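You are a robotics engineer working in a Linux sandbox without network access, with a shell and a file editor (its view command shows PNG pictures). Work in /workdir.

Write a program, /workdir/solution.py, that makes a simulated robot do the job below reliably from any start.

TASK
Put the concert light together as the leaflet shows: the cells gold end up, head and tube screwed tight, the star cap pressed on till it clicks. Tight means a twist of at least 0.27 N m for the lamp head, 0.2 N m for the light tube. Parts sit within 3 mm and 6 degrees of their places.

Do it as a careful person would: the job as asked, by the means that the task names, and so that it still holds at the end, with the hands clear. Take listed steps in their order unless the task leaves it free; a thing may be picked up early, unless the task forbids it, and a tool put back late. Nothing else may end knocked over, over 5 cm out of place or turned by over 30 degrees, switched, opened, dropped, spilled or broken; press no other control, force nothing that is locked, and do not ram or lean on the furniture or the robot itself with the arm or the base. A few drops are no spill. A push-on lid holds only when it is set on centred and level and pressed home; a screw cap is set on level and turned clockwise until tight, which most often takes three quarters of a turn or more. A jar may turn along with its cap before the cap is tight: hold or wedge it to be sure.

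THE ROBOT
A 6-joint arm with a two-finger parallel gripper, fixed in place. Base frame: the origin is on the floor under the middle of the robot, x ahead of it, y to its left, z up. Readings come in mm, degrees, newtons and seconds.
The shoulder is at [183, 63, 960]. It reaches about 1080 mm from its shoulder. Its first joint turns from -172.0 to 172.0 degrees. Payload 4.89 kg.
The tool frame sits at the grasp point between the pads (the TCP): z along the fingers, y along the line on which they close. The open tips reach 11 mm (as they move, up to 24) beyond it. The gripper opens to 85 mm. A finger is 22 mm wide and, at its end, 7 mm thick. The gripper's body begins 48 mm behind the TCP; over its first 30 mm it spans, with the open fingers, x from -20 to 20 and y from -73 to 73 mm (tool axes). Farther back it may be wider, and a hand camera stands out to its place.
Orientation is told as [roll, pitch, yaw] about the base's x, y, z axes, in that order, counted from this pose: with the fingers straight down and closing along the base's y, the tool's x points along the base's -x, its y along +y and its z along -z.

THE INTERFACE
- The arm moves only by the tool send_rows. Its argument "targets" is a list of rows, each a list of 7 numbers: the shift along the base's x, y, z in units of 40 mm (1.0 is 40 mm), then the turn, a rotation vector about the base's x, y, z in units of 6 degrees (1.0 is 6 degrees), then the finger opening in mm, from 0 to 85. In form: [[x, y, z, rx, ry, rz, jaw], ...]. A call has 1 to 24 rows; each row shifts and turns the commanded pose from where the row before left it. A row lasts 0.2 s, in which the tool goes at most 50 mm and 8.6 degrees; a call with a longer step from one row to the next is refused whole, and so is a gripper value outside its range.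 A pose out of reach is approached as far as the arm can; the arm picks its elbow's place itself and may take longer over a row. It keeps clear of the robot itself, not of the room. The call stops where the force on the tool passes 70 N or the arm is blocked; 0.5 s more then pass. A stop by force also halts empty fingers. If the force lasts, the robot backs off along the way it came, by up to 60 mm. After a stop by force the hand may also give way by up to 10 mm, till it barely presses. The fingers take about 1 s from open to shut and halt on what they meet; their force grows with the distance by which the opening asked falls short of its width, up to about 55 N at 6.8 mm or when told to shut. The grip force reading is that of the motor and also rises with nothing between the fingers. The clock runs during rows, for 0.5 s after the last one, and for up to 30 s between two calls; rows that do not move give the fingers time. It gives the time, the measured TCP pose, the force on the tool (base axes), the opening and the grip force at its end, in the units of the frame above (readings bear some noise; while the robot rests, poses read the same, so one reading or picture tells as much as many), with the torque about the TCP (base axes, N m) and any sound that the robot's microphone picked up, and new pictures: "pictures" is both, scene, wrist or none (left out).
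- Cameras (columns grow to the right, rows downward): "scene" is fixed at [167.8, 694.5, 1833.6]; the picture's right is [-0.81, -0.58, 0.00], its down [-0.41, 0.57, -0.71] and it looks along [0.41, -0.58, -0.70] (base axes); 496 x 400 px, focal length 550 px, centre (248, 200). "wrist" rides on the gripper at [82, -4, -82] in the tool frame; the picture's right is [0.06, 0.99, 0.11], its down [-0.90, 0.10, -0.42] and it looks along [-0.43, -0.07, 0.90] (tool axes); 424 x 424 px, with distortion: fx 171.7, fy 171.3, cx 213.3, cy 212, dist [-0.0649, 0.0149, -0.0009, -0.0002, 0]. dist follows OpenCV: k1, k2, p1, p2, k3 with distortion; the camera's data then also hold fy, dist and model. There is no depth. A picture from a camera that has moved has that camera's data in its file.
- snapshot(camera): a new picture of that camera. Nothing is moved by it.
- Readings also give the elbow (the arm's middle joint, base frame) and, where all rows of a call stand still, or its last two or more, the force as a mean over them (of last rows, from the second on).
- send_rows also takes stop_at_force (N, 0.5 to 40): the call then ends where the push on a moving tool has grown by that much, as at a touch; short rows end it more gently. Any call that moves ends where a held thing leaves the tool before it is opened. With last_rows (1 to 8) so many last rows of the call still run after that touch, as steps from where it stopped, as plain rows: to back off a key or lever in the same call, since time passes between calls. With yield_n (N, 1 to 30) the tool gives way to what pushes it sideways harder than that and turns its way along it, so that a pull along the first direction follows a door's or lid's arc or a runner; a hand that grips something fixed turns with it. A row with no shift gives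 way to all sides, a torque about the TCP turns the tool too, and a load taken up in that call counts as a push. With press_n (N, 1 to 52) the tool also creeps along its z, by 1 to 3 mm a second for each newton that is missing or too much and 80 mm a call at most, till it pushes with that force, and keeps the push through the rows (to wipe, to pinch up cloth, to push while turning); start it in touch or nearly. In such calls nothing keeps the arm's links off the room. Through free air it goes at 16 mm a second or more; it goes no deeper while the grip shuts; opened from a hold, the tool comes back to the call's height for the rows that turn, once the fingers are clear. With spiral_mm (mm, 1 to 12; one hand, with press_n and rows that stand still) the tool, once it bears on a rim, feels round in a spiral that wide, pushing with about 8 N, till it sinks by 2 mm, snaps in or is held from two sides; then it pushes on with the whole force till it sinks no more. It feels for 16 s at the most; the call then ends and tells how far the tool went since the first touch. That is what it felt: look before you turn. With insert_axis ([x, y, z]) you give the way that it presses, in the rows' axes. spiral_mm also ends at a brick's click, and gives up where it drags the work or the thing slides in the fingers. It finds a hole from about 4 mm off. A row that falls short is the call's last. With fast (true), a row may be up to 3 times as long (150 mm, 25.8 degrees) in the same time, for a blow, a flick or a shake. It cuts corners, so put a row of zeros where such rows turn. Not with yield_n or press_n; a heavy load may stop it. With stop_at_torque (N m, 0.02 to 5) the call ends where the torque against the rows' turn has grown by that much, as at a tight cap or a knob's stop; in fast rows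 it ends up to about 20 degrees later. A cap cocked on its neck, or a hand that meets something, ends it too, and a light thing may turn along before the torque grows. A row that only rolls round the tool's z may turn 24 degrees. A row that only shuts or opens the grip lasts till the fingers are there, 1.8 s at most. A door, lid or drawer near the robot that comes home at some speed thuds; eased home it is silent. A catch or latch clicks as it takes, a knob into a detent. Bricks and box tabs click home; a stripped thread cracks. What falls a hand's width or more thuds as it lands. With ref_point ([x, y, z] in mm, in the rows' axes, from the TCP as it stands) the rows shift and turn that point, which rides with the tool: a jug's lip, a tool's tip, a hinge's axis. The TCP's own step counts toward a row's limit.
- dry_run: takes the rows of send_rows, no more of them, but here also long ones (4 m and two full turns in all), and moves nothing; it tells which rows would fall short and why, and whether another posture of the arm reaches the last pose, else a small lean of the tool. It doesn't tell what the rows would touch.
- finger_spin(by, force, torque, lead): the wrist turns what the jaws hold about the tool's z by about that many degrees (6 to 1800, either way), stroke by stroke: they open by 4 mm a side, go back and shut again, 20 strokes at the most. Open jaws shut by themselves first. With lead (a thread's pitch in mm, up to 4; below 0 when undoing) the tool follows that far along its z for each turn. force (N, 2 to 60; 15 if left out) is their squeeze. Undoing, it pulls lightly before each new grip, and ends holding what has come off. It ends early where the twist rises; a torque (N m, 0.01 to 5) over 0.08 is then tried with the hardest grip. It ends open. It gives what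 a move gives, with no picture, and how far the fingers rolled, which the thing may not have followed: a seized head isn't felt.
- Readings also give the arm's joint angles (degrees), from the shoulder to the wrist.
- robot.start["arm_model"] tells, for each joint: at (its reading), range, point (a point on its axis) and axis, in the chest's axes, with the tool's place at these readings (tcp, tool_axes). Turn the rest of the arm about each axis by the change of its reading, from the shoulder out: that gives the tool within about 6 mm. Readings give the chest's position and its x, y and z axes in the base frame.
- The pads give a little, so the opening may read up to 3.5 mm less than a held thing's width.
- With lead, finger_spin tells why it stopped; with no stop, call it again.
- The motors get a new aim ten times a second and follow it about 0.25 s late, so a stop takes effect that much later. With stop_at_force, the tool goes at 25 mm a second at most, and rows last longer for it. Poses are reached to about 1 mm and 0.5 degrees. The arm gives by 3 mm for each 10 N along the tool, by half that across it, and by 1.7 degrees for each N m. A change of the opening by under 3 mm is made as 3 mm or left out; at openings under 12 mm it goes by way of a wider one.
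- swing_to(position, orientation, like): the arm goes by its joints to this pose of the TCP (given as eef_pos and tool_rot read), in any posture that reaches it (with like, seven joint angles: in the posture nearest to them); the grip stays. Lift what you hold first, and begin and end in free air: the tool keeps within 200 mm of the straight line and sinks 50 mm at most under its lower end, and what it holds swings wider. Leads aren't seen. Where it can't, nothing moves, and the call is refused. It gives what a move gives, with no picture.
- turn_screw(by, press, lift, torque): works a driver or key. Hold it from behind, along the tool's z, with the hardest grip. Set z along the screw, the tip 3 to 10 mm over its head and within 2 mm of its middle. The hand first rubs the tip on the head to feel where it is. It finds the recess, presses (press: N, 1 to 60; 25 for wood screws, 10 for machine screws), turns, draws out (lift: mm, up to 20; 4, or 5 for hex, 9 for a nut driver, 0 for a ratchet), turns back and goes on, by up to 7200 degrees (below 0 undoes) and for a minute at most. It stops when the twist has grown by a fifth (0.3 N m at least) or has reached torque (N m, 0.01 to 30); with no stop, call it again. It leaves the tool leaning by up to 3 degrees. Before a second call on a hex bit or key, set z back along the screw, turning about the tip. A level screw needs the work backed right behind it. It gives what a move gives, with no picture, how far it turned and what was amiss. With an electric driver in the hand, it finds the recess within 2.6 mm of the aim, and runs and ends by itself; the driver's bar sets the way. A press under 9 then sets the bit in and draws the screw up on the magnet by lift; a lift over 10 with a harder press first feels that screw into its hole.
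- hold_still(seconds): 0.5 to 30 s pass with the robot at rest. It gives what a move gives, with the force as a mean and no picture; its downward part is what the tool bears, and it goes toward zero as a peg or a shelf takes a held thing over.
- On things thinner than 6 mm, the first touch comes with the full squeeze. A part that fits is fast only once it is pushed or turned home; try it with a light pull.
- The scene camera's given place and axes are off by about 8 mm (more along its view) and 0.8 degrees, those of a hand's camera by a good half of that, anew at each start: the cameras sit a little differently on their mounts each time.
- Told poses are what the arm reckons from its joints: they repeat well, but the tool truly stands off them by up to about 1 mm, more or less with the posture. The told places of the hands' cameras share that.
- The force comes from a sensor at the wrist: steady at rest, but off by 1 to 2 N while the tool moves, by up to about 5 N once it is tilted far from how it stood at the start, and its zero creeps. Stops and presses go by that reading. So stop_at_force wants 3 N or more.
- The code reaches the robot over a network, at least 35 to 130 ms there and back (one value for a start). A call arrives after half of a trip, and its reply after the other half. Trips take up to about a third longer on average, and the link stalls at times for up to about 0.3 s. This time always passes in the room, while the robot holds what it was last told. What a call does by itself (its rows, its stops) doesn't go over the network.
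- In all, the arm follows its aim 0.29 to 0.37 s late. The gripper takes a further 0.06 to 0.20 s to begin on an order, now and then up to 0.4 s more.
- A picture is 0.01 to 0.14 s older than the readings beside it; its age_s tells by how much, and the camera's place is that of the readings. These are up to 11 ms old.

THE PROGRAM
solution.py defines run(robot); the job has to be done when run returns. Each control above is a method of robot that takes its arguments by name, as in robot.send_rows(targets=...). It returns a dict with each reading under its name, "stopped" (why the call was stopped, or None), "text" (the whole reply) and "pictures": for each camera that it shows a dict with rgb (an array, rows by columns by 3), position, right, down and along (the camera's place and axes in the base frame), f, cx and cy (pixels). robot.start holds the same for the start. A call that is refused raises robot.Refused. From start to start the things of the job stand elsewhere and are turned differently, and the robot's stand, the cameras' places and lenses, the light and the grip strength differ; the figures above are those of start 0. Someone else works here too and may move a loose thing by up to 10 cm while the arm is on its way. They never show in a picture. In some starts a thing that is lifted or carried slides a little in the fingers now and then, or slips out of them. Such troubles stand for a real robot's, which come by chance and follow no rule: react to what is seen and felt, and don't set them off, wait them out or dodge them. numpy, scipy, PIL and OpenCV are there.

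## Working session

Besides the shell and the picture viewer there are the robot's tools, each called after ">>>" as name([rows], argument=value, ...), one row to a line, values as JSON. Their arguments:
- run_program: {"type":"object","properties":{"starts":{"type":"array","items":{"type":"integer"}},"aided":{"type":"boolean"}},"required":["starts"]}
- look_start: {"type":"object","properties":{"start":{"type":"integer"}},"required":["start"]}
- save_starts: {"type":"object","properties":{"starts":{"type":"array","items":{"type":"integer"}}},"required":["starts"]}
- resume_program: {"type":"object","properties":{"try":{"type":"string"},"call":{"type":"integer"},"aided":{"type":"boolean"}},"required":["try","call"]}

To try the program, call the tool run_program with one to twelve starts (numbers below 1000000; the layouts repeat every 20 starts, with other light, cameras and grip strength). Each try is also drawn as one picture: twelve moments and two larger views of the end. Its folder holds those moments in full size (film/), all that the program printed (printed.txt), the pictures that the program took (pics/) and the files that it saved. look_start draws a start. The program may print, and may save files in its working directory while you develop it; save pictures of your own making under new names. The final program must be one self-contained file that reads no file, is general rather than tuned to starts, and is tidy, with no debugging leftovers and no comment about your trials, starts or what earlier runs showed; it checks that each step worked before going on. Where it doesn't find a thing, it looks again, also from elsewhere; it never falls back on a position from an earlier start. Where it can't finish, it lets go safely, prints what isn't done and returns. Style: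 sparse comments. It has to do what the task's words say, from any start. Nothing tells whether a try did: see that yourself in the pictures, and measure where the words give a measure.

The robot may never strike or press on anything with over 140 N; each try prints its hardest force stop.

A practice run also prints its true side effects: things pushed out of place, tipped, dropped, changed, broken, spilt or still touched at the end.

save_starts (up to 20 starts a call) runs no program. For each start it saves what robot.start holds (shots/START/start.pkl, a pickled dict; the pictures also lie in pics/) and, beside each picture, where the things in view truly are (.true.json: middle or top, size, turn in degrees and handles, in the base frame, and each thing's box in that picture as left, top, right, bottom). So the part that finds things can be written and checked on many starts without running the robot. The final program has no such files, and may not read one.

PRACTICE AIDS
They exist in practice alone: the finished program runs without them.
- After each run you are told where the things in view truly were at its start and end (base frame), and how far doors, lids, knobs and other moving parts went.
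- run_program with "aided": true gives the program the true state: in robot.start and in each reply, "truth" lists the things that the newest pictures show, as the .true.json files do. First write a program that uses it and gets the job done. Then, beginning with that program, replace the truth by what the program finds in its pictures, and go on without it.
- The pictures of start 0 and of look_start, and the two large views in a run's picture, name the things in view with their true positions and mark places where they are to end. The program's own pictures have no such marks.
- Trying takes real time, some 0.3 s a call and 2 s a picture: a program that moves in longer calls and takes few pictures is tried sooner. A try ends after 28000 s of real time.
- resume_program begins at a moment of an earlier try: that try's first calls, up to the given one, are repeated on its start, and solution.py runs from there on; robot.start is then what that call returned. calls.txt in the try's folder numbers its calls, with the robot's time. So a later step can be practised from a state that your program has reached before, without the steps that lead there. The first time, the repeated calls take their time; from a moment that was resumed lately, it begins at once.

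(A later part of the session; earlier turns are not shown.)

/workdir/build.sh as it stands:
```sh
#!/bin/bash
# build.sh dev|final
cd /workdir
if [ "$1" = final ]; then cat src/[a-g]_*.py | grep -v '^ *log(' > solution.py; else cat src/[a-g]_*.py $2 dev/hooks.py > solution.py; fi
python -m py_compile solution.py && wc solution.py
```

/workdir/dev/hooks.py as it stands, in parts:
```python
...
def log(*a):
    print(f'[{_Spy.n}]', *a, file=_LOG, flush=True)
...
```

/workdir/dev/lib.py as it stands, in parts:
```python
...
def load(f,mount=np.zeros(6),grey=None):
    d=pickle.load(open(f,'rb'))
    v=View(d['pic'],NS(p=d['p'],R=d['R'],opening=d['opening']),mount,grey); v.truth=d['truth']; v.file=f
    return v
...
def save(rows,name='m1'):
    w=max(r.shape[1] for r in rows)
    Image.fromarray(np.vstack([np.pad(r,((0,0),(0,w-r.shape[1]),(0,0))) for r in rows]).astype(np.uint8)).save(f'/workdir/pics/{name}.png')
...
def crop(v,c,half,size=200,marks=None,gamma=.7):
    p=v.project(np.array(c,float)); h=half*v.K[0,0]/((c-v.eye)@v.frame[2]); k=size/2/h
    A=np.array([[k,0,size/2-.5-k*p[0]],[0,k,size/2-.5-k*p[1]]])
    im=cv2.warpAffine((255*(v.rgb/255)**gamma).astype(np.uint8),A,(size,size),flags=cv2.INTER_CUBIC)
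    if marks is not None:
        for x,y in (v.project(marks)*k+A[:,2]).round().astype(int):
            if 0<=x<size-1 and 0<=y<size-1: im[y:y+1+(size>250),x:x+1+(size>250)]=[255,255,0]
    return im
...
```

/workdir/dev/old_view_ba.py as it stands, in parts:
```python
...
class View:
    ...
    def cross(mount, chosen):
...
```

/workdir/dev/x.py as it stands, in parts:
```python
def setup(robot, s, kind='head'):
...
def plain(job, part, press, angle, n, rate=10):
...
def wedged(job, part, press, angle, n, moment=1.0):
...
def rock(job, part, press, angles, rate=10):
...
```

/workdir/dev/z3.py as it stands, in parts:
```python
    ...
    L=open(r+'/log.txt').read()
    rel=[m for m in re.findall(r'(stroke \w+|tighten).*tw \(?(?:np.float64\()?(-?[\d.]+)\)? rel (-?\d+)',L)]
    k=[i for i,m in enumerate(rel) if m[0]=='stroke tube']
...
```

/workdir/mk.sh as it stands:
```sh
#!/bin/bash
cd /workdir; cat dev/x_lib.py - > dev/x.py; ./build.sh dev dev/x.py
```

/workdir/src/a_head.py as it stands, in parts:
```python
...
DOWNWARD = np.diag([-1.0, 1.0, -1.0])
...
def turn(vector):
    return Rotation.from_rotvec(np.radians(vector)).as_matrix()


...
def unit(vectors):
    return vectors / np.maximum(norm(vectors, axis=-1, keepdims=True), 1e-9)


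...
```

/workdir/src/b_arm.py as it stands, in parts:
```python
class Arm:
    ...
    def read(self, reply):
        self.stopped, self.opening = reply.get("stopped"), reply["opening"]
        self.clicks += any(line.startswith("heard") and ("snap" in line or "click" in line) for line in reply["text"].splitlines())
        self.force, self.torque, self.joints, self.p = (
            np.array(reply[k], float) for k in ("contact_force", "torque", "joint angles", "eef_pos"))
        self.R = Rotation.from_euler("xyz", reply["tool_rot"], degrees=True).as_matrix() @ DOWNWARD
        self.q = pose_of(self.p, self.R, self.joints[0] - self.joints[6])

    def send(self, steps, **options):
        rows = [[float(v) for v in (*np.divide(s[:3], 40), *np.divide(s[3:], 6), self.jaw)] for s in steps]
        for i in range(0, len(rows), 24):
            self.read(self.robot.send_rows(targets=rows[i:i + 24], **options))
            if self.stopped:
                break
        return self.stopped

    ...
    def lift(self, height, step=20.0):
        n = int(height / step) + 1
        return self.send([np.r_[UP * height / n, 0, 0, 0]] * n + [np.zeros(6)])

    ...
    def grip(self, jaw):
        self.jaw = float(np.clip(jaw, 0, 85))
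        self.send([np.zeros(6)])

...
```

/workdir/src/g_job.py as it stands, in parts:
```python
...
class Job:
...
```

```bash
cd /workdir && for r in 054_start1 055_start1 056_start1 057_start14 058_start14 061_start14 062_start14 063_start14 064_start14 065_start1 066_start14 067_start14 068_start1 069_start7 070_start14; do echo "== $r"; sed 's/np.float64//g; s/array//g' runs/$r/log.txt | grep -E 'begin|plain|wedged|rock|probe|placed' | sed -E 's/ z[0-9.]+ / /g' | cut -c1-420; done
```

```text
== 054_start1
== 055_start1
== 056_start1
[3] begin rel -63 low 82
[31] plain 50 -30 -0.06 -34/83 | -0.07 -4/83 | -0.08 26/83 | -0.06 56/83 | -0.05 85/84 | -0.04 115/84 | -0.07 146/84 | -0.07 174/85 | -0.06 -156/85 | -0.04 -125/85
== 057_start14
[3] begin rel -102 low 156
[31] plain 50 30 0.44 -108/136 | 0.32 -109/106 | 0.41 -110/78 | 0.38 -110/48 | 0.31 -111/22 | 0.26 -110/-5 | 0.31 -110/-30 | 0.21 -112/-51 | 0.18 -114/-68 | 0.30 -113/-97
[68] wedged 30 12 0.49 l9.4 -118/-102 | 0.41 l10.5 -120/-109 | 0.49 l10.4 -121/-114 | 0.43 l10.0 -120/-117 after rel -118 low -119
[100] wedged 12 12 0.44 l9.9 -123/-122 | 0.45 l10.4 -124/-129 | 0.67 l10.1 -125/-136 | 0.50 l10.3 -126/-140 after rel -122 low -143
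[128] plain 50 -30 -0.24 -116/-125 | -0.33 -115/-97 | -0.33 -114/-68 | -0.37 -113/-40 | -0.28 -109/-15 | -0.37 -107/13 | -0.37 -105/41 | -0.43 -104/69 | -0.25 -104/100 | -0.25 -104/130
== 058_start14
[3] begin rel -102 low 156
[44] plain 30 -30 -0.23 -93/176 | -0.15 -92/-154 | -0.22 -92/-125 | -0.18 -91/-96 | -0.16 -90/-67 | -0.26 -89/-38 | -0.14 -88/-8 | -0.20 -87/20 | -0.15 -85/49 | -0.13 -86/79
[80] wedged 30 -12 -0.10 l8.9 -77/83 | -0.17 l9.2 -66/84 | -0.05 l9.9 -54/85 | -0.02 l10.0 -42/85 after rel -43 low 85
[111] wedged 30 -12 -0.04 l8.3 -30/84 | -0.01 l9.7 -17/84 | -0.04 l9.8 -5/84 | -0.02 l11.2 6/85 after rel 6 low 85
[141] plain 30 -30 -0.06 35/86 | -0.05 65/86 | -0.07 94/87 | -0.09 124/87 | -0.06 154/87 | -0.08 -177/87 | -0.09 -147/87 | -0.08 -118/88 | -0.06 -88/88 | -0.05 -58/88
[171] plain 30 30 0.01 -88/88 | 0.01 -118/88 | 0.02 -147/87 | 0.03 -177/87 | 0.03 154/86 | 0.01 124/86 | -0.01 95/85 | 0.04 65/85 | 0.03 36/84 | 0.02 6/84
[201] plain 40 30 0.06 -24/84 | 0.04 -54/84 | 0.12 -83/83 | 0.25 -87/57 | 0.27 -89/29 | 0.27 -89/-1 | 0.27 -90/-30 | 0.24 -91/-59 | 0.26 -91/-89 | 0.34 -92/-118
== 061_start14
[3] begin rel -38 low -91
[38] plain 8 15 0.04 -47/-97 | 0.04 -61/-98 | 0.04 -63/-111 | 0.08 -63/-126 | 0.05 -64/-140 | 0.09 -64/-155 | 0.08 -65/-169 | 0.04 -65/176 | 0.05 -65/161 | 0.04 -65/146 | 0.02 -65/131 | 0.03 -66/117 | 0.05 -66/102 | 0.06 -66/87
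[67] plain 30 -30 -0.08 -41/92 | -0.06 -11/92 | -0.00 18/93 | -0.05 48/93 | -0.03 78/93 | -0.07 107/94 | -0.03 138/94 | -0.03 167/95 | -0.06 -163/95 | -0.06 -133/96
== 062_start14
[3] begin rel -109 low 101
[35] wedged 30 -12 -0.39 l7.9 -99/103 | -0.36 l9.1 -90/106 | -0.42 l9.3 -79/108 | -0.36 l9.8 -72/113 after rel -77 low 118
[68] wedged 30 -12 -0.06 l9.7 -67/120 | -0.02 l10.1 -56/121 | -0.00 l10.1 -43/121 | 0.03 l10.6 -30/120 after rel -30 low 120
[100] wedged 30 -12 -0.07 l6.8 -19/120 | -0.05 l8.0 -6/120 | -0.03 l9.2 6/120 | 0.05 l10.1 19/120 after rel 17 low 120
[128] plain 30 -30 -0.06 45/121 | -0.05 74/122 | -0.06 104/122 | -0.07 135/122 | -0.02 165/122 | -0.06 -165/122 | -0.05 -136/123 | -0.06 -106/123 | -0.05 -76/123 | -0.06 -46/124
== 063_start14
[3] begin rel -38 low -91
[16] plain 18 100 0.10 -77/-152 | 0.19 -80/112 | 0.14 -80/12
[30] plain 18 100 0.09 -81/-87 | 0.09 -82/175 | 0.19 -83/76
[49] plain 18 100 0.05 -84/-23 | 0.08 -85/-122 | 0.04 -85/139
[63] plain 18 100 0.08 -85/39 | 0.10 -86/-60 | 0.17 -87/-159
[79] plain 18 100 0.16 -87/102 | 0.15 -89/4 | 0.09 -89/-96
[111] wedged 30 12 0.76 l7.9 -89/-98 | 0.75 l8.7 -89/-98 | 0.90 l8.2 -89/-98 | 0.71 l8.1 -89/-98 after rel -89 low -98
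== 064_start14
[3] begin rel -33 low -91
[16] plain 52 100 0.26 -81/-139 | 0.30 -85/131 | 0.19 -87/50
[51] wedged 30 12 0.41 l9.6 -94/47 | 0.56 l9.9 -98/44 | 0.54 l10.3 -101/40 | 0.41 l9.8 -101/34 after rel -94 low 28
== 065_start1
[3] begin rel -63 low 82
[16] plain 45 30 0.29 -72/62 | 0.32 -74/34 | 0.26 -75/5
[51] wedged 8 12 0.42 l7.2 -81/-1 | 0.67 l7.0 -89/-4 | 0.60 l7.2 -94/-10 | 0.75 l7.1 -97/-18 after rel -92 low -24
[78] wedged 8 12 0.39 l6.6 -99/-28 | 0.55 l6.6 -102/-37 | 0.67 l7.0 -108/-43 | 0.66 l7.1 -109/-53 after rel -104 low -60
[89] plain 45 -30 -0.35 -99/-35 | -0.26 -98/-6
[119] wedged 8 12 0.50 l6.6 -107/-7 | 0.54 l6.5 -109/-17 | 0.77 l7.3 -112/-24 | 0.62 l7.5 -113/-34 after rel -106 low -42
[147] wedged 8 12 0.46 l7.3 -112/-46 | 0.59 l7.1 -114/-55 | 0.68 l7.2 -117/-63 | 0.79 l6.9 -117/-75 after rel -112 low -82
[174] wedged 8 12 0.37 l6.4 -115/-89 | 0.72 l7.3 -120/-94 | 0.52 l7.4 -121/-104 | 0.75 l7.5 -122/-112 after rel -118 low -118
[194] plain 45 30 0.28 -118/-147 | 0.24 -118/-177 | 0.28 -118/153 | 0.35 -119/124 | 0.24 -119/94
[224] wedged 8 12 0.73 l7.0 -124/88 | 0.67 l7.0 -127/80 | 0.87 l7.0 -129/70 | 0.68 l6.8 -131/60 after rel -124 low 52
== 066_start14
[3] begin rel -38 low -91
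[21] probe 6:888.8 4:888.8 15:888.8 29:888.7 49:888.5 29:888.6 15:888.7 4:888.7 rel -38 low -91
[31] plain 30 30 0.10 -67/-92
[54] probe 3:888.5 4:888.5 15:888.5 29:888.7 50:888.6 32:888.6 15:888.7 4:888.7 rel -67 low -92
[78] plain 35 30 0.18 -82/-102 | 0.21 -89/-125 | 0.24 -89/-155 | 0.19 -89/175 | 0.27 -89/146 | 0.23 -88/115
[95] probe 4:888.5 4:888.5 15:888.4 31:888.4 49:888.4 31:888.4 15:888.4 6:888.5 rel -89 low 115
[124] wedged 12 12 0.11 l5.9 -89/104 | 0.96 l7.2 -88/100 | 0.87 l7.1 -88/100 | 0.99 l6.6 -89/100 after rel -89 low 99
[156] wedged 12 12 0.67 l6.5 -89/97 | 1.10 l6.3 -89/96 | 0.86 l6.1 -89/96 | 0.59 l6.1 -89/96 after rel -89 low 96
[169] plain 20 30 0.15 -88/66
[192] probe 4:888.6 4:888.6 13:888.6 31:888.5 49:888.2 31:888.3 15:888.4 4:888.5 rel -89 low 66
== 067_start14
[3] begin rel -33 low -91
[19] probe 4:888.8 4:888.8 15:888.7 29:888.7 49:888.2 31:888.3 15:888.5 4:888.7 rel -33 low -91
[29] plain 30 30 0.06 -63/-91
[53] probe 4:888.5 4:888.5 15:888.4 31:888.3 49:888.0 31:888.1 15:888.3 4:888.8 rel -63 low -91
[74] plain 35 30 0.16 -77/-107 | 0.25 -79/-135 | 0.15 -79/-165 | 0.20 -79/165 | 0.22 -79/135 | 0.18 -81/107
[92] probe 4:888.5 4:888.5 15:888.4 31:888.4 49:888.3 31:888.4 15:888.4 4:888.8 rel -76 low 102
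[125] wedged 12 12 0.27 l7.1 -85/100 | 0.50 l7.0 -93/96 | 0.45 l8.1 -95/87 | 0.68 l8.2 -100/80 after rel -90 low 69
[158] wedged 12 12 0.31 l7.9 -97/65 | 0.48 l8.8 -104/61 | 0.41 l10.0 -106/56 | 0.62 l10.0 -107/48 after rel -101 low 42
[169] plain 20 30 0.07 -102/13
[190] probe 4:888.4 4:888.4 15:888.3 28:888.2 49:888.3 30:888.3 15:888.4 4:888.5 rel -102 low 13
== 068_start1
[3] begin rel -63 low 82
[17] plain 45 -30 -0.10 -42/91 | -0.06 -13/92 | -0.07 17/92
[32] plain 50 75 0.21 -56/91 | 0.32 -68/28 | 0.28 -68/-46
[48] plain 45 -30 -0.20 -66/-20 | -0.12 -42/-13 | -0.08 -13/-12
[63] plain 45 75 0.22 -67/-33 | 0.26 -68/-107 | 0.31 -68/178
[79] plain 45 -30 -0.27 -65/-156 | -0.20 -50/-141 | -0.07 -20/-141
[95] plain 40 75 0.25 -68/-167 | 0.27 -68/118 | 0.18 -68/43
[110] plain 45 -30 -0.22 -65/68 | -0.25 -58/91 | -0.08 -28/92
[125] plain 50 75 0.23 -68/57 | 0.27 -68/-17 | 0.28 -68/-92
[140] plain 45 -30 -0.31 -63/-68 | -0.08 -34/-67 | -0.07 -4/-67
[156] plain 45 75 0.26 -66/-80 | 0.23 -68/-152 | 0.25 -68/133
[171] plain 45 -30 -0.22 -65/159 | -0.15 -65/-171 | -0.18 -64/-142
[187] plain 35 75 0.16 -65/144 | 0.22 -65/70 | 0.19 -65/-5
[203] plain 45 -30 -0.28 -63/22 | -0.22 -50/39 | -0.08 -21/40
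[219] plain 50 75 0.29 -68/13 | 0.26 -68/-62 | 0.24 -68/-137
[235] plain 45 -30 -0.26 -64/-112 | -0.09 -39/-106 | -0.07 -9/-106
[249] plain 15 75 0.07 -49/-141 | 0.07 -51/146
[276] wedged 8 8 0.21 l6.1 -58/145 | 0.22 l6.1 -64/143 | 0.17 l6.0 -72/143 | 0.39 l5.9 -78/142 after rel -74 low 137
[292] plain 45 -30 -0.31 -53/145 | -0.24 -52/174 | -0.29 -51/-157
[305] plain 15 75 0.08 -71/149 | 0.08 -72/75
[336] wedged 20 8 0.14 l6.6 -78/73 | 0.37 l6.5 -83/71 | 0.50 l6.6 -89/69 | 0.64 l7.0 -93/65 after rel -85 low 56
[349] plain 45 -30 -0.25 -65/66 | -0.31 -64/95 | -0.23 -64/125
[362] plain 15 75 0.08 -80/66 | 0.11 -81/-8
[391] wedged 8 8 0.18 l7.0 -88/-9 | 0.25 l7.1 -92/-12 | 0.39 l7.1 -96/-16 | 0.59 l7.9 -100/-20 after rel -91 low -29
== 069_start7
[3] begin rel -163 low 89
[19] plain 45 -30 -0.24 -138/93 | -0.06 -110/95 | -0.06 -79/95
[35] plain 50 75 0.04 -153/94 | 0.24 -164/31 | 0.29 -163/-44
[51] plain 45 -30 -0.28 -137/-42 | -0.05 -108/-41 | -0.05 -77/-41
[66] plain 45 75 0.03 -151/-42 | 0.21 -164/-104 | 0.23 -163/-179
[81] plain 45 -30 -0.18 -138/-176 | -0.04 -108/-176 | -0.05 -79/-175
[100] plain 40 75 0.03 -152/-176 | 0.17 -164/121 | 0.26 -164/46
[117] plain 45 -30 -0.24 -136/47 | -0.04 -107/48 | -0.04 -77/48
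[132] plain 50 75 0.03 -152/48 | 0.24 -163/-15 | 0.26 -164/-89
[148] plain 45 -30 -0.21 -137/-87 | -0.03 -108/-86 | -0.04 -78/-86
[168] plain 45 75 0.01 -152/-86 | 0.15 -164/-149 | 0.27 -164/136
[183] plain 45 -30 -0.24 -136/138 | -0.02 -107/139 | -0.04 -77/139
[198] plain 35 75 0.01 -151/138 | 0.18 -164/76 | 0.22 -164/1
[213] plain 45 -30 -0.22 -136/2 | -0.05 -106/2 | -0.06 -77/3
[229] plain 50 75 -0.01 -150/2 | 0.25 -163/-59 | 0.29 -163/-134
[244] plain 45 -30 -0.20 -136/-132 | -0.05 -107/-131 | -0.06 -77/-131
[257] plain 15 75 0.03 -152/-131 | 0.06 -158/160
[286] wedged 8 8 0.33 l5.0 -163/158 | 0.89 l5.6 -163/153 | 0.72 l6.3 -163/151 | 0.93 l6.7 -164/150 after rel -163 low 148
[299] plain 45 -30 -0.24 -137/151 | -0.05 -108/152 | -0.03 -78/152
[312] plain 15 75 0.03 -151/151 | 0.11 -157/82
[342] wedged 20 8 0.43 l4.9 -164/82 | 0.73 l6.2 -163/77 | 0.71 l6.7 -164/71 | 1.35 l6.9 -164/64 after rel -164 low 61
[355] plain 45 -30 -0.08 -134/61 | -0.06 -106/62 | -0.06 -76/62
[368] plain 15 75 0.02 -150/62 | 0.09 -158/-5
[395] wedged 8 8 0.62 l5.4 -163/-6 | 1.06 l6.0 -164/-11 | 0.91 l6.4 -164/-17 | 1.08 l6.4 -164/-25 after rel -164 low -28
== 070_start14
[3] begin rel -33 low -91
[20] rock 45 80: 0.23 -78 | -25: -0.16 -56 | 50: 0.24 -83 | -25: -0.22 -65 | 50: 0.31 -86 z 852.2
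[59] rock 45 -5: -0.04 -78 | -5: -0.09 -75 | -5: -0.11 -71 | -5: -0.13 -67 | -5: -0.19 -63 | -5: -0.19 -62 | 5: -0.02 -66 | 5: -0.00 -71 | 5: 0.05 -75 | 5: 0.07 -78 | 5: 0.15 -81 | 5: 0.25 -83 | 5: 0.30 -85 | 5: 0.34 -87 z 840.7
[88] wedged 12 8 0.10 l8.3 -86/175 | 0.28 l8.4 -92/173 after rel -88 low 169
[110] rock 48 -25: -0.28 -67 | 40: 0.27 -88 | 30: 0.37 -91 | -25: -0.21 -74 | 40: 0.37 -92 | 30: 0.33 -94 z 845.3
[140] wedged 12 8 0.23 l7.3 -94/83 | 0.35 l7.2 -100/81 after rel -95 low 75
[162] rock 48 -25: -0.17 -83 | 40: 0.31 -96 | 30: 0.24 -96 | -25: -0.22 -77 | 40: 0.30 -88 | 30: 0.34 -91 z 824.7
[189] wedged 12 8 0.27 l7.6 -93/-7 | 0.45 l8.2 -98/-9 after rel -92 low -16
[211] rock 48 -25: -0.23 -81 | 40: 0.32 -95 | 30: 0.36 -96 | -25: -0.19 -77 | 40: 0.31 -94 | 30: 0.37 -94 z 830.7
[239] wedged 12 8 0.23 l8.2 -94/-96 | 0.50 l8.4 -99/-98 after rel -94 low -104
[260] rock 48 -25: -0.28 -82 | 40: 0.20 -97 | 30: 0.30 -99 | -25: -0.28 -83 | 40: 0.26 -99 | 30: 0.22 -99 z 832.0
[291] wedged 12 12 0.28 l7.5 -103/177 | 0.62 l8.3 -108/171 | 0.45 l8.2 -112/164 | 0.62 l8.3 -114/155 after rel -110 low 149
```

```bash
cd /workdir; grep -rl "turned back" runs/*/*.txt 2>/dev/null | head; ls runs/062_start14 runs/072_start14; tail -3 runs/072_start14/calls.txt | cut -c1-200; tail -3 runs/071_start14/calls.txt | cut -c1-200; grep -E '^(70|71|100|101|102|103) ' runs/071_start14/moves.txt | cut -c1-150
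```

```text
runs/062_start14:
000_setup.pkl
calls.txt
film
film.png
log.txt
moves.txt
pics
printed.txt
solution.py

runs/072_start14:
000_setup.pkl
calls.txt
film
film.png
log.txt
moves.txt
pics
printed.txt
solution.py
666 887.0 s snapshot
667 888.2 s send_rows
668 889.3 s send_rows
390 587.6 s snapshot
391 588.7 s send_rows
392 589.8 s send_rows
71 plain.ease 536.3 [630.6, -48.4, 853.4] [0.4, -0.9, -18.6] F [1.4, -0.7, 9.8] T [-0.13, -0.28, 0.0] o 38.1 
100 wedged.ease 568.8 [628.6, -48.5, 851.5] [-0.5, -0.1, 23.6] F [2.1, -2.1, 2.3] T [-0.24, -0.23, -0.01] o 38.3 
102 rock.regrip.grip 570.3 [627.3, -47.3, 851.7] [0.0, 0.2, 23.6] F [0.1, -0.2, 0.7] T [0.01, -0.01, 0.0] o 54.3 
103 rock.regrip.roll 571.8 [627.7, -47.4, 851.8] [0.3, 0.0, 101.7] F [-0.1, -0.2, 1.0] T [0.02, 0.0, -0.02] o 54.3 
```

```bash
cd /workdir && ./mk.sh <<'E'
def run(robot):
    job, arm, part = setup(robot, 1.016)
    wedged(job, part, 12, -8, 5, 1.3)
    wedged(job, part, 12, -8, 5, 1.3)
    wedged(job, part, 12, -12, 4, 1.3)
    plain(job, part, 30, -30, 5)
    arm.grip(55); arm.lift(50)
E
```

```text
 1286  7726 63534 solution.py
```

>>> resume_program(try="071_start14", call=392, aided=true)

```text
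start 14: the program ran to its end; ended at 710 s after 116 calls; force stops 0; side effects: wr head was turned back after it was tightened; picture: runs/073_start14/film.png
truly, at the start (base frame, mm): slim cell middle [594.0, 123.0, 763.0], turned -158.0 degrees; slim cell middle [584.0, 84.0, 763.0], turned 25.0 degrees; slim cell middle [575.0, 44.0, 763.0], turned -166.0 degrees; glitter rod middle [565.0, 3.0, 789.0], turned -123.0 degrees; lamp head middle [634.0, -183.0, 759.0], turned -23.0 degrees; light tube middle [527.0, -177.0, 753.0], turned -66.0 degrees; star cap middle [674.0, -302.0, 746.0], turned -13.0 degrees; light grip middle [630.0, -48.0, 787.0], turned -87.0 degrees
truly, at the end (base frame, mm): glitter rod middle [565.0, 3.0, 789.0], turned -123.0 degrees; lamp head middle [630.0, -47.0, 843.0], turned 17.0 degrees; light tube middle [527.0, -177.0, 753.0], turned -66.0 degrees; star cap middle [674.0, -302.0, 746.0], turned -13.0 degrees; light grip middle [630.0, -47.0, 787.0], turned 158.0 degrees; cell holder middle [580.0, 64.0, 748.0], turned -103.0 degrees; leaflet middle [788.0, 77.0, 869.0], turned -84.0 degrees
```

>>> resume_program(try="060_start14", call=402, aided=true)

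```text
start 14: the program ran to its end; ended at 735 s after 122 calls; force stops 0; side effects: wr head was turned back after it was tightened; picture: runs/074_start14/film.png
truly, at the start (base frame, mm): slim cell middle [594.0, 123.0, 763.0], turned -158.0 degrees; slim cell middle [584.0, 84.0, 763.0], turned 25.0 degrees; slim cell middle [575.0, 44.0, 763.0], turned -166.0 degrees; glitter rod middle [565.0, 3.0, 789.0], turned -123.0 degrees; lamp head middle [634.0, -183.0, 759.0], turned -23.0 degrees; light tube middle [527.0, -177.0, 753.0], turned -66.0 degrees; star cap middle [674.0, -302.0, 746.0], turned -13.0 degrees; light grip middle [630.0, -48.0, 787.0], turned -87.0 degrees
truly, at the end (base frame, mm): glitter rod middle [565.0, 3.0, 789.0], turned -123.0 degrees; lamp head middle [631.0, -48.0, 843.0], turned -91.0 degrees; light tube middle [527.0, -177.0, 753.0], turned -66.0 degrees; star cap middle [674.0, -302.0, 746.0], turned -13.0 degrees; light grip middle [631.0, -48.0, 787.0], turned 123.0 degrees; cell holder middle [580.0, 64.0, 748.0], turned -103.0 degrees; leaflet middle [788.0, 77.0, 869.0], turned -84.0 degrees
```

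>>> resume_program(try="060_start14", call=340, aided=true)

```text
start 14: the program ran to its end; ended at 671 s after 125 calls; force stops 0; side effects: wr head was turned back after it was tightened; picture: runs/075_start14/film.png
truly, at the start (base frame, mm): slim cell middle [594.0, 123.0, 763.0], turned -158.0 degrees; slim cell middle [584.0, 84.0, 763.0], turned 25.0 degrees; slim cell middle [575.0, 44.0, 763.0], turned -166.0 degrees; glitter rod middle [565.0, 3.0, 789.0], turned -123.0 degrees; lamp head middle [634.0, -183.0, 759.0], turned -23.0 degrees; light tube middle [527.0, -177.0, 753.0], turned -66.0 degrees; star cap middle [674.0, -302.0, 746.0], turned -13.0 degrees; light grip middle [630.0, -48.0, 787.0], turned -87.0 degrees
truly, at the end (base frame, mm): glitter rod middle [565.0, 3.0, 789.0], turned -123.0 degrees; lamp head middle [631.0, -48.0, 843.0], turned -26.0 degrees; light tube middle [527.0, -177.0, 753.0], turned -66.0 degrees; star cap middle [674.0, -302.0, 746.0], turned -13.0 degrees; light grip middle [631.0, -48.0, 787.0], turned 158.0 degrees; cell holder middle [580.0, 64.0, 748.0], turned -103.0 degrees; leaflet middle [788.0, 77.0, 869.0], turned -84.0 degrees
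```

>>> resume_program(try="060_start14", call=306, aided=true)

```text
start 14: the program ran to its end; ended at 624 s after 115 calls; force stops 0; side effects: wr head was turned back after it was tightened; picture: runs/076_start14/film.png
truly, at the start (base frame, mm): slim cell middle [594.0, 123.0, 763.0], turned -158.0 degrees; slim cell middle [584.0, 84.0, 763.0], turned 25.0 degrees; slim cell middle [575.0, 44.0, 763.0], turned -166.0 degrees; glitter rod middle [565.0, 3.0, 789.0], turned -123.0 degrees; lamp head middle [634.0, -183.0, 759.0], turned -23.0 degrees; light tube middle [527.0, -177.0, 753.0], turned -66.0 degrees; star cap middle [674.0, -302.0, 746.0], turned -13.0 degrees; light grip middle [630.0, -48.0, 787.0], turned -87.0 degrees
truly, at the end (base frame, mm): glitter rod middle [565.0, 3.0, 789.0], turned -123.0 degrees; lamp head middle [630.0, -48.0, 844.0], turned 153.0 degrees; light tube middle [527.0, -177.0, 753.0], turned -66.0 degrees; star cap middle [674.0, -302.0, 746.0], turned -13.0 degrees; light grip middle [630.0, -48.0, 787.0], turned -92.0 degrees; cell holder middle [580.0, 64.0, 748.0], turned -103.0 degrees; leaflet middle [788.0, 77.0, 869.0], turned -84.0 degrees
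```

```bash
cd /workdir && for r in 073 074 075 076; do echo == $r; sed 's/np.float64//g; s/array//g' runs/${r}_start14/log.txt; done
```

```text
== 073
[3] begin rel -58 low 157
[35] wedged 12 -8 -0.33 l7.6 -52/158 | -0.22 l8.4 -43/157 | -0.10 l8.6 -34/157 | -0.04 l9.4 -26/157 | -0.09 l10.1 -17/157 after rel -16 low 155
[67] wedged 12 -8 0.01 l7.4 -9/156 | -0.02 l7.4 -1/156 | 0.01 l7.7 7/156 | -0.02 l8.3 15/156 | -0.01 l8.6 24/156 after rel 23 low 156
[95] wedged 12 -12 -0.01 l7.2 35/156 | -0.04 l7.1 47/156 | -0.04 l7.2 59/156 | -0.05 l7.8 72/156 after rel 72 low 155
[112] plain 30 -30 -0.00 z52.7 101/156 | -0.02 z52.8 130/157 | -0.01 z52.8 160/157 | -0.03 z52.8 -171/158 | -0.03 z52.9 -141/158
[116] cpu 0
== 074
[3] begin rel -109 low 101
[36] wedged 12 -8 -0.33 l7.3 -102/102 | -0.47 l8.3 -97/105 | -0.45 l8.5 -90/106 | -0.35 l8.5 -85/109 | -0.28 l8.6 -80/112 after rel -86 low 118
[71] wedged 12 -8 -0.08 l8.2 -80/120 | -0.17 l8.3 -74/121 | -0.21 l8.5 -67/122 | -0.03 l8.7 -58/122 | -0.00 l8.6 -49/121 after rel -50 low 120
[101] wedged 12 -12 -0.03 l7.4 -38/120 | -0.02 l7.4 -26/120 | -0.01 l8.3 -13/120 | -0.04 l8.7 -1/120 after rel -2 low 120
[118] plain 30 -30 -0.04 z48.6 28/121 | -0.03 z48.7 56/122 | -0.06 z48.8 87/122 | -0.07 z48.8 115/123 | -0.08 z48.9 146/123
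[122] cpu 1
== 075
[3] begin rel -92 low 148
[34] wedged 12 -8 -0.05 l7.2 -85/149 | 0.02 l7.0 -80/152 | -0.12 l7.9 -75/155 | -0.20 l7.9 -69/157 | -0.22 l7.9 -63/158 after rel -64 low 160
[70] wedged 12 -8 -0.05 l8.2 -55/158 | -0.06 l8.9 -44/156 | -0.05 l8.6 -36/156 | -0.05 l9.2 -28/156 | -0.05 l9.2 -20/156 after rel -19 low 154
[102] wedged 12 -12 0.02 l7.9 -7/155 | -0.07 l7.8 4/156 | 0.00 l8.9 17/156 | -0.07 l9.2 29/156 after rel 29 low 155
[121] plain 30 -30 -0.01 z52.6 58/156 | -0.05 z52.6 87/157 | -0.02 z52.7 116/158 | -0.08 z52.9 146/158 | -0.08 z52.9 176/158
[125] cpu 1
== 076
[3] begin rel -33 low -91
[32] wedged 12 -8 -0.05 l4.8 -26/-90 | -0.02 l5.7 -18/-90 | -0.01 l5.8 -10/-90 | 0.00 l6.5 -2/-90 | 0.00 l6.7 6/-90 after rel 6 low -90
[65] wedged 12 -8 -0.06 l6.2 15/-91 | -0.07 l6.9 23/-91 | -0.05 l8.1 32/-92 | -0.05 l8.3 40/-92 | -0.03 l8.7 49/-93 after rel 48 low -93
[94] wedged 12 -12 -0.03 l6.9 61/-94 | -0.04 l7.1 73/-94 | -0.03 l8.0 86/-94 | -0.04 l8.1 98/-94 after rel 98 low -95
[111] plain 30 -30 -0.06 z52.5 128/-95 | -0.07 z52.6 157/-94 | -0.06 z52.8 -174/-93 | -0.05 z52.8 -144/-93 | -0.06 z52.9 -115/-92
[115] cpu 0
```

```bash
cd /workdir && ./mk.sh <<'E'
def run(robot):
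    job, arm, part = setup(robot, 1.016)
    part = replace(part, foot=np.r_[630.5, -47.7, 853.5 - 12.1 - 21.9])
    rock(job, part, 36, [-8, -8, 8, 8, 8, -8, -8, -8, 8, 8])
    arm.grip(55); arm.lift(50)
E
python - <<'E'
import pickle
d=pickle.load(open('/workdir/runs/072_start14/000_setup.pkl','rb'))
print([t for t in d['truth'] if t['name'] in('lamp head','light grip')])
E
```

```text
 1284  7726 63519 solution.py
[{'name': 'lamp head', 'centre': [630.0, -48.0, 842.0], 'size': [39.0, 39.0, 45.0], 'yaw': -8.0, 'tilt': 0, 'foot_top_z': [820.0, 865.0]}, {'name': 'light grip', 'centre': [630.0, -48.0, 787.0], 'size': [35.0, 35.0, 91.0], 'yaw': 101.0, 'tilt': 0, 'foot_top_z': [741.0, 832.0]}]
```

>>> resume_program(try="072_start14", call=668, aided=true)

```text
start 14: the program ran to its end; ended at 923 s after 39 calls; force stops 0; side effects: none; picture: runs/077_start14/film.png
truly, at the start (base frame, mm): slim cell middle [594.0, 123.0, 763.0], turned -158.0 degrees; slim cell middle [584.0, 84.0, 763.0], turned 25.0 degrees; slim cell middle [575.0, 44.0, 763.0], turned -166.0 degrees; glitter rod middle [565.0, 3.0, 789.0], turned -123.0 degrees; lamp head middle [634.0, -183.0, 759.0], turned -23.0 degrees; light tube middle [527.0, -177.0, 753.0], turned -66.0 degrees; star cap middle [674.0, -302.0, 746.0], turned -13.0 degrees; light grip middle [630.0, -48.0, 787.0], turned -87.0 degrees
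truly, at the end (base frame, mm): glitter rod middle [565.0, 3.0, 789.0], turned -123.0 degrees; lamp head middle [630.0, -47.0, 842.0], turned 129.0 degrees; light tube middle [527.0, -177.0, 753.0], turned -66.0 degrees; star cap middle [674.0, -302.0, 746.0], turned -13.0 degrees; light grip middle [630.0, -47.0, 787.0], turned -94.0 degrees; cell holder middle [580.0, 64.0, 748.0], turned -103.0 degrees; leaflet middle [788.0, 77.0, 869.0], turned -84.0 degrees
```

>>> resume_program(try="072_start14", call=576, aided=true)

```text
start 14: the program ran to its end; ended at 825 s after 38 calls; force stops 0; side effects: none; picture: runs/078_start14/film.png
truly, at the start (base frame, mm): slim cell middle [594.0, 123.0, 763.0], turned -158.0 degrees; slim cell middle [584.0, 84.0, 763.0], turned 25.0 degrees; slim cell middle [575.0, 44.0, 763.0], turned -166.0 degrees; glitter rod middle [565.0, 3.0, 789.0], turned -123.0 degrees; lamp head middle [634.0, -183.0, 759.0], turned -23.0 degrees; light tube middle [527.0, -177.0, 753.0], turned -66.0 degrees; star cap middle [674.0, -302.0, 746.0], turned -13.0 degrees; light grip middle [630.0, -48.0, 787.0], turned -87.0 degrees
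truly, at the end (base frame, mm): glitter rod middle [565.0, 3.0, 789.0], turned -123.0 degrees; lamp head middle [630.0, -47.0, 842.0], turned 178.0 degrees; light tube middle [527.0, -177.0, 753.0], turned -66.0 degrees; star cap middle [674.0, -302.0, 746.0], turned -13.0 degrees; light grip middle [630.0, -47.0, 787.0], turned -48.0 degrees; cell holder middle [580.0, 64.0, 748.0], turned -103.0 degrees; leaflet middle [788.0, 77.0, 869.0], turned -84.0 degrees
```

>>> resume_program(try="072_start14", call=519, aided=true)

```text
start 14: the program ran to its end; ended at 759 s after 35 calls; force stops 0; side effects: none; picture: runs/079_start14/film.png
truly, at the start (base frame, mm): slim cell middle [594.0, 123.0, 763.0], turned -158.0 degrees; slim cell middle [584.0, 84.0, 763.0], turned 25.0 degrees; slim cell middle [575.0, 44.0, 763.0], turned -166.0 degrees; glitter rod middle [565.0, 3.0, 789.0], turned -123.0 degrees; lamp head middle [634.0, -183.0, 759.0], turned -23.0 degrees; light tube middle [527.0, -177.0, 753.0], turned -66.0 degrees; star cap middle [674.0, -302.0, 746.0], turned -13.0 degrees; light grip middle [630.0, -48.0, 787.0], turned -87.0 degrees
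truly, at the end (base frame, mm): glitter rod middle [565.0, 3.0, 789.0], turned -123.0 degrees; lamp head middle [630.0, -47.0, 842.0], turned -126.0 degrees; light tube middle [527.0, -177.0, 753.0], turned -66.0 degrees; star cap middle [674.0, -302.0, 746.0], turned -13.0 degrees; light grip middle [630.0, -47.0, 787.0], turned 1.0 degrees; cell holder middle [580.0, 64.0, 748.0], turned -103.0 degrees; leaflet middle [788.0, 77.0, 869.0], turned -84.0 degrees
```

```bash
cd /workdir && for r in 077 078 079; do echo == $r; sed 's/np.float64//g; s/array//g' runs/${r}_start14/log.txt; done
```

```text
== 077
[3] begin rel -138 low -92
[34] rock 36 -8: -0.21 -138 | -8: -0.22 -138 | 8: 0.21 -138 | 8: 0.23 -138 | 8: 0.29 -138 | -8: -0.13 -138 | -8: -0.21 -137 | -8: -0.19 -136 | 8: 0.27 -137 | 8: 0.21 -138 z 852.0
[39] cpu 0
== 078
[3] begin rel -135 low -47
[33] rock 36 -8: -0.18 -134 | -8: -0.20 -133 | 8: 0.18 -134 | 8: 0.27 -134 | 8: 0.19 -134 | -8: -0.10 -134 | -8: -0.18 -133 | -8: -0.23 -133 | 8: 0.18 -133 | 8: 0.23 -133 z 853.2
[38] cpu 0
== 079
[3] begin rel -128 low -1
[30] rock 36 -8: -0.24 -127 | -8: -0.31 -127 | 8: 0.15 -127 | 8: 0.23 -127 | 8: 0.27 -128 | -8: -0.16 -127 | -8: -0.20 -126 | -8: -0.26 -126 | 8: 0.20 -126 | 8: 0.25 -127 z 852.5
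[35] cpu 0
```

```bash
cd /workdir && ./mk.sh <<'E'
def run(robot):
    from PIL import Image
    job = Job(robot); arm = job.arm
    arm.jaw = 31
    arm.lift(300, 40)
    pic = robot.snapshot(camera='scene')['pictures']['scene']
    eye, along = np.array(pic['position']), np.array(pic['along'])
    z = -along
    R0, p0 = arm.R, arm.p
    full = np.cross(R0[:, 2], z); full = unit(full) * np.degrees(np.arccos(R0[:, 2] @ z))
    goal = eye + 150 * along
    for t in (0.25, 0.5, 0.75, 1.0):
        R = turn(full * t) @ R0
        p = p0 + (goal - p0) * t + np.array([120, 120, 0]) * np.sin(np.pi * t)
        try:
            arm.read(robot.swing_to(position=list(map(float, p)), orientation=list(map(float, Rotation.from_matrix(R @ DOWNWARD).as_euler('xyz', degrees=True)))))
        except robot.Refused as e:
            log('refused', t, e)
    out = []
    for k in range(3):
        rgb = robot.snapshot(camera='scene')['pictures']['scene']['rgb']
        out.append(np.array(rgb)[80:320, 128:368])
        arm.send([np.r_[0, 0, 0, arm.R[:, k % 2] * 7]] * 2 + [np.zeros(6)] * 2)
    Image.fromarray(np.hstack(out).astype(np.uint8)).resize((1440, 480), Image.BICUBIC).save('under.png')
E
```

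```text
 1303  7822 64442 solution.py
```

>>> resume_program(try="060_start14", call=266, aided=true)

```text
start 14: the program ran to its end; ended at 450 s after 12 calls; force stops 0; side effects: wr head is still touched; picture: runs/080_start14/film.png
truly, at the start (base frame, mm): slim cell middle [594.0, 123.0, 763.0], turned -158.0 degrees; slim cell middle [584.0, 84.0, 763.0], turned 25.0 degrees; slim cell middle [575.0, 44.0, 763.0], turned -166.0 degrees; glitter rod middle [565.0, 3.0, 789.0], turned -123.0 degrees; lamp head middle [634.0, -183.0, 759.0], turned -23.0 degrees; light tube middle [527.0, -177.0, 753.0], turned -66.0 degrees; star cap middle [674.0, -302.0, 746.0], turned -13.0 degrees; light grip middle [630.0, -48.0, 787.0], turned -87.0 degrees
truly, at the end (base frame, mm): lamp head middle [424.0, 282.0, 1362.0], turned 95.0 degrees
```

```bash
cd /workdir && cat runs/080_start14/log.txt; ls runs/080_start14
```

```text
[5] refused 1.0 it found no way there; nothing moved
[11] cpu 0
calls.txt
film
film.png
log.txt
moves.txt
pics
printed.txt
solution.py
under.png
```

View /workdir/runs/080_start14/under.png

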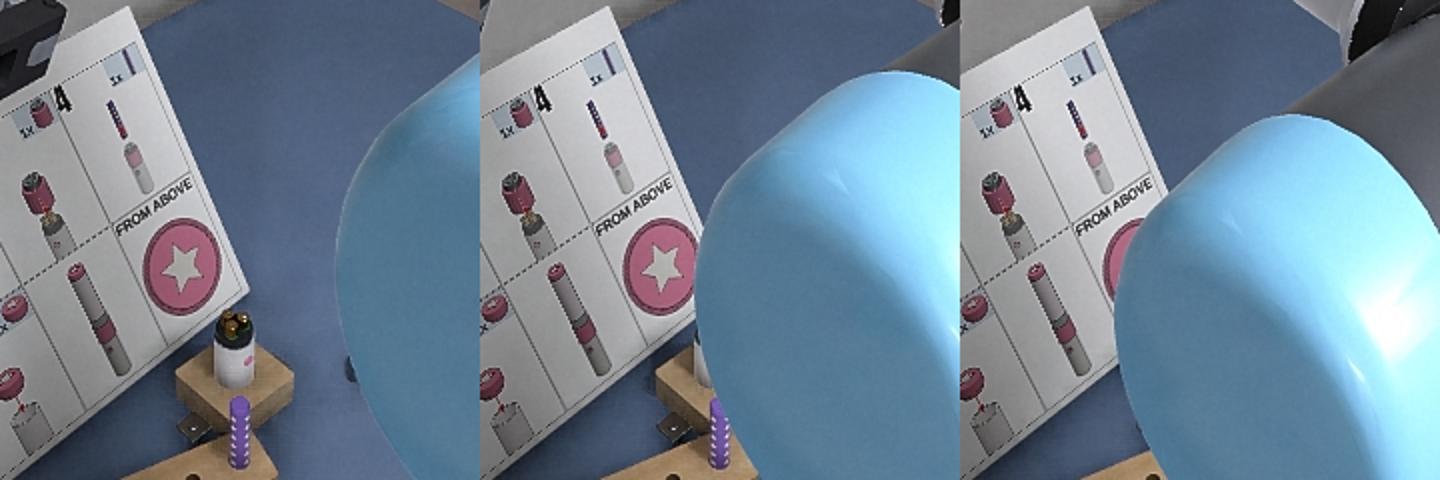

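```bash
cd /workdir && cut -c1-200 runs/080_start14/moves.txt
```

```text
1 lift 439.1 [630.0, -47.9, 1167.7] [0.1, 0.0, -18.2] F [0.2, -0.1, 0.5] T [-0.01, 0.02, 0.0] o 38.1 
3  441.1 [621.1, 118.8, 1232.1] [14.3, 31.3, -14.0] F [0.7, 0.5, 0.8] T [-0.16, 0.03, 0.05] o 38.1 
4  442.8 [562.2, 234.6, 1295.4] [43.6, 59.3, 7.6] F [1.9, 1.9, 1.5] T [-0.28, 0.01, 0.36] o 38.1 
5  444.4 [433.1, 280.7, 1359.8] [120.0, 64.7, 77.1] F [2.6, 3.1, 2.9] T [-0.14, -0.2, 0.63] o 38.1 
7  446.2 [433.0, 280.3, 1359.2] [105.9, 64.8, 77.2] F [2.0, 2.7, 2.7] T [-0.15, -0.21, 0.5] o 38.1 
9  447.9 [433.6, 280.5, 1359.7] [128.8, 58.2, 103.0] F [2.0, 3.1, 3.7] T [-0.05, -0.37, 0.54] o 38.1 
11  449.5 [433.2, 280.7, 1359.8] [115.4, 58.3, 103.8] F [1.9, 2.8, 3.0] T [0.04, -0.27, 0.48] o 38.1 
```

```bash
cd /workdir && ./mk.sh <<'E'
def run(robot):
    from PIL import Image
    job = Job(robot); arm = job.arm
    arm.jaw = 31
    arm.lift(300, 40)
    pic = robot.snapshot(camera='scene')['pictures']['scene']
    eye, along = np.array(pic['position']), np.array(pic['along'])
    log(eye, along)
    z = -along
    R0, p0 = arm.R, arm.p
    full = np.cross(R0[:, 2], z); full = unit(full) * np.degrees(np.arccos(R0[:, 2] @ z))
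    def go(p, R):
        try:
            arm.read(robot.swing_to(position=list(map(float, p)), orientation=list(map(float, Rotation.from_matrix(R @ DOWNWARD).as_euler('xyz', degrees=True)))))
            return True
        except robot.Refused as e:
            log('refused', p, e)
    goal = eye + 200 * along
    for t in (0.25, 0.5, 0.75):
        go(p0 + (goal - p0) * t + np.array([120, 120, 0]) * np.sin(np.pi * t), turn(full * t) @ R0)
    for d, spin in product((150, 200, 260, 330), (0, 90, -90, 180)):
        if go(eye + d * along, turn(z * spin) @ turn(full) @ R0):
            break
    out = []
    for k in range(3):
        rgb = robot.snapshot(camera='scene')['pictures']['scene']['rgb']
        out.append(np.array(rgb)[80:320, 128:368])
        arm.send([np.r_[0, 0, 0, arm.R[:, k % 2] * 7]] * 2 + [np.zeros(6)] * 2)
    Image.fromarray(np.hstack(out).astype(np.uint8)).resize((1440, 480), Image.BICUBIC).save('under.png')
E
python - <<'E'
import json,glob
print(open(sorted(glob.glob('/workdir/runs/080_start14/pics/*scene*.json'))[0]).read()[:600])
E
```

```text
 1308  7850 64641 solution.py
{"position": [175.1, 343.7, 1532.0], "right": [-0.646, -0.7633, 0.0], "down": [-0.552, 0.4672, -0.6907], "along": [0.5272, -0.4462, -0.7232], "f": 549.5, "cx": 248.0, "cy": 200.0, "age_s": 0.112}
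```

>>> resume_program(try="060_start14", call=266, aided=true)

```text
start 14: the program ran to its end; ended at 451 s after 27 calls; force stops 0; side effects: wr head is still touched; picture: runs/081_start14/film.png
truly, at the start (base frame, mm): slim cell middle [594.0, 123.0, 763.0], turned -158.0 degrees; slim cell middle [584.0, 84.0, 763.0], turned 25.0 degrees; slim cell middle [575.0, 44.0, 763.0], turned -166.0 degrees; glitter rod middle [565.0, 3.0, 789.0], turned -123.0 degrees; lamp head middle [634.0, -183.0, 759.0], turned -23.0 degrees; light tube middle [527.0, -177.0, 753.0], turned -66.0 degrees; star cap middle [674.0, -302.0, 746.0], turned -13.0 degrees; light grip middle [630.0, -48.0, 787.0], turned -87.0 degrees
truly, at the end (base frame, mm): lamp head middle [444.0, 265.0, 1334.0], turned 95.0 degrees
```

```bash
cd /workdir && cat runs/081_start14/log.txt | cut -c1-120
```

```text
[2] [ 175.1  343.7 1532. ] [ 0.53 -0.45 -0.72]
[5] refused [ 254.18  276.77 1423.52] it found no way there; nothing moved
[5] refused [ 254.18  276.77 1423.52] it found no way there; nothing moved
[5] refused [ 254.18  276.77 1423.52] it found no way there; nothing moved
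[5] refused [ 254.18  276.77 1423.52] it found no way there; nothing moved
[5] refused [ 280.54  254.46 1387.36] it found no way there; nothing moved
[5] refused [ 280.54  254.46 1387.36] it found no way there; nothing moved
[5] refused [ 280.54  254.46 1387.36] it found no way there; nothing moved
[5] refused [ 280.54  254.46 1387.36] it found no way there; nothing moved
[5] refused [ 312.17  227.69 1343.97] it found no way there; nothing moved
[5] refused [ 312.17  227.69 1343.97] it found no way there; nothing moved
[5] refused [ 312.17  227.69 1343.97] it found no way there; nothing moved
[5] refused [ 312.17  227.69 1343.97] it found no way there; nothing moved
[5] refused [ 349.08  196.45 1293.34] it found no way there; nothing moved
[5] refused [ 349.08  196.45 1293.34] it found no way there; nothing moved
[5] refused [ 349.08  196.45 1293.34] it found no way there; nothing moved
[5] refused [ 349.08  196.45 1293.34] it found no way there; nothing moved
[11] cpu 0
```

View /workdir/runs/081_start14/under.png

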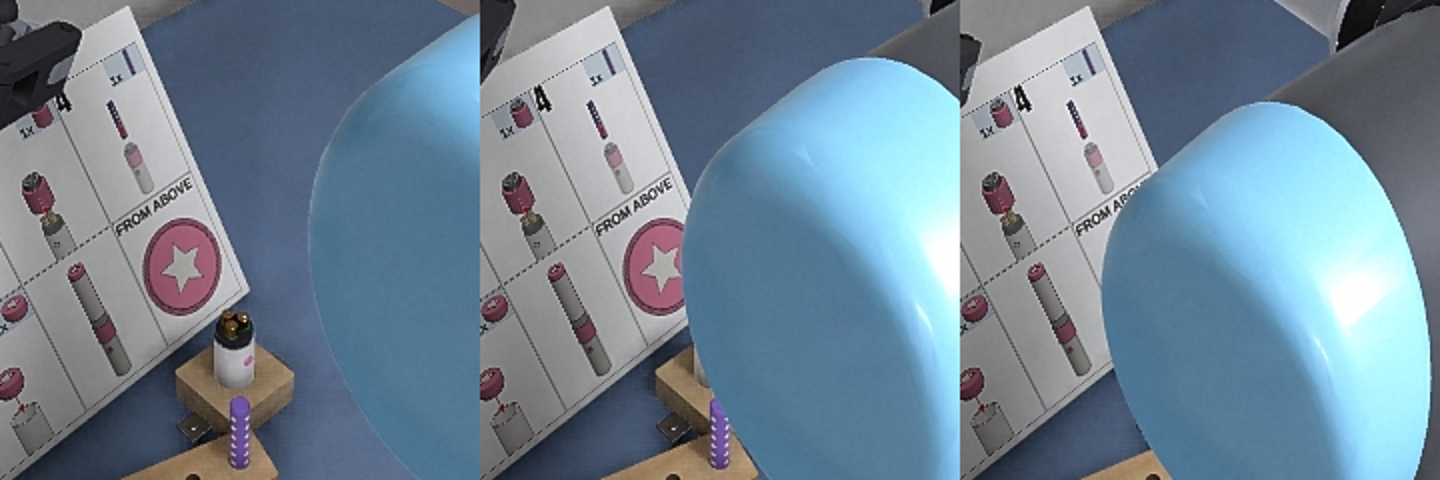

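```bash
cd /workdir && python - <<'E'
from PIL import Image
import glob
f=sorted(glob.glob('runs/081_start14/pics/*scene*.png'))[1:]
im=Image.new('RGB',(1500,500))
for i,p in enumerate(f[:3]):
    im.paste(Image.open(p).crop((60,0,200,140)).resize((500,500),Image.BICUBIC),(500*i,0))
im.save('pics/under2.png')
E
```

```text
(no output)
```

View /workdir/pics/under2.png

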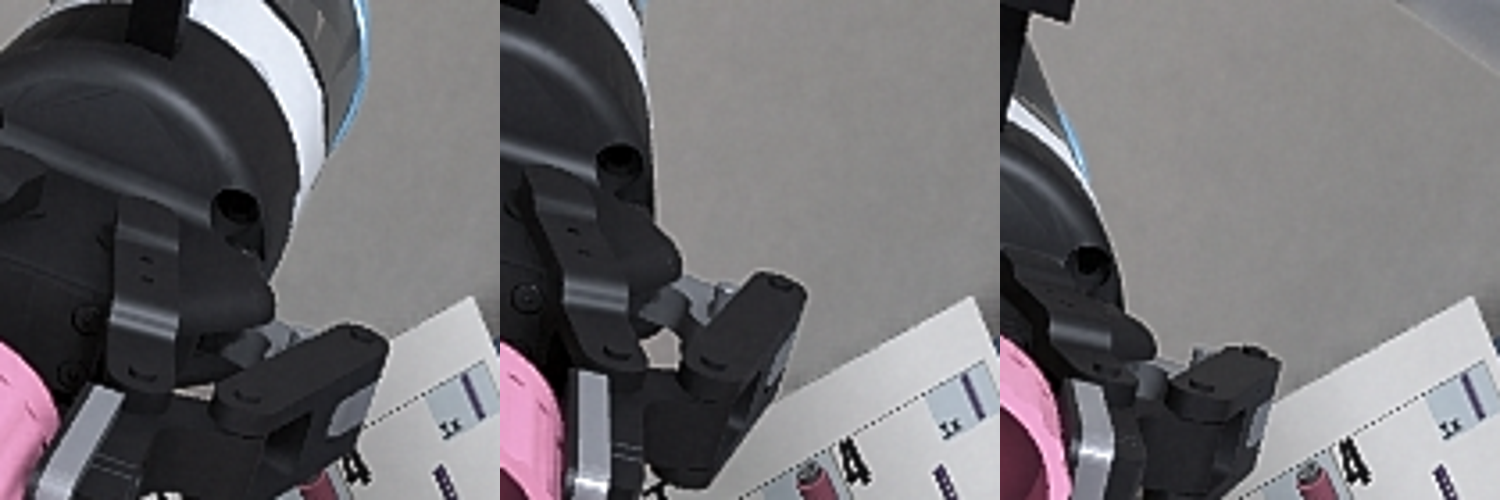

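```bash
cd /workdir && tail -2 runs/081_start14/calls.txt && ./mk.sh <<'E'
def run(robot):
    from PIL import Image
    job = Job(robot); arm = job.arm
    arm.jaw = 31
    out = []
    for k in range(3):
        pic = robot.snapshot(camera='scene')['pictures']['scene']
        eye = np.array(pic['position'])
        z = unit(eye - arm.p)
        full = unit(np.cross(arm.R[:, 2], z)) * np.degrees(np.arccos(arm.R[:, 2] @ z)) / (3 - k)
        arm.send([np.r_[np.array(pic['right']) * 2, full / 4]] * 4 + [np.zeros(6)] * 2)
        log(arm.stopped, full)
        pic = robot.snapshot(camera='scene')['pictures']['scene']
        d = (arm.p + 25 * arm.R[:, 2] - eye) @ np.array([pic['right'], pic['down'], pic['along']]).T
        u, v = d[:2] / d[2] * pic['f'] + [248, 200]
        out.append(np.array(Image.fromarray(np.uint8(pic['rgb'])).crop((u - 60, v - 60, u + 60, v + 60)).resize((480, 480), Image.BICUBIC)))
    Image.fromarray(np.hstack(out)).save('under.png')
E
```

```text
276 449.9 s snapshot
277 451.4 s send_rows
 1296  7797 64195 solution.py
```

>>> resume_program(try="081_start14", call=277, aided=true)

```text
start 14: the program ran to its end; ended at 456 s after 9 calls; force stops 0; side effects: wr head is still touched; picture: runs/082_start14/film.png
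truly, at the start (base frame, mm): slim cell middle [594.0, 123.0, 763.0], turned -158.0 degrees; slim cell middle [584.0, 84.0, 763.0], turned 25.0 degrees; slim cell middle [575.0, 44.0, 763.0], turned -166.0 degrees; glitter rod middle [565.0, 3.0, 789.0], turned -123.0 degrees; lamp head middle [634.0, -183.0, 759.0], turned -23.0 degrees; light tube middle [527.0, -177.0, 753.0], turned -66.0 degrees; star cap middle [674.0, -302.0, 746.0], turned -13.0 degrees; light grip middle [630.0, -48.0, 787.0], turned -87.0 degrees
truly, at the end (base frame, mm): lamp head middle [430.0, 248.0, 1337.0], turned 106.0 degrees
```

```bash
cd /workdir; r=$(ls -d runs/* | tail -1); echo $r; cat $r/log.txt | cut -c1-160; cp $r/under.png pics/under3.png
```

```text
runs/082_start14
[2] None [ 0.56  7.34 -2.15]
[5] None [ 0.43  7.45 -2.63]
[8] None [-0.17  8.04 -3.94]
[9] cpu 0
```

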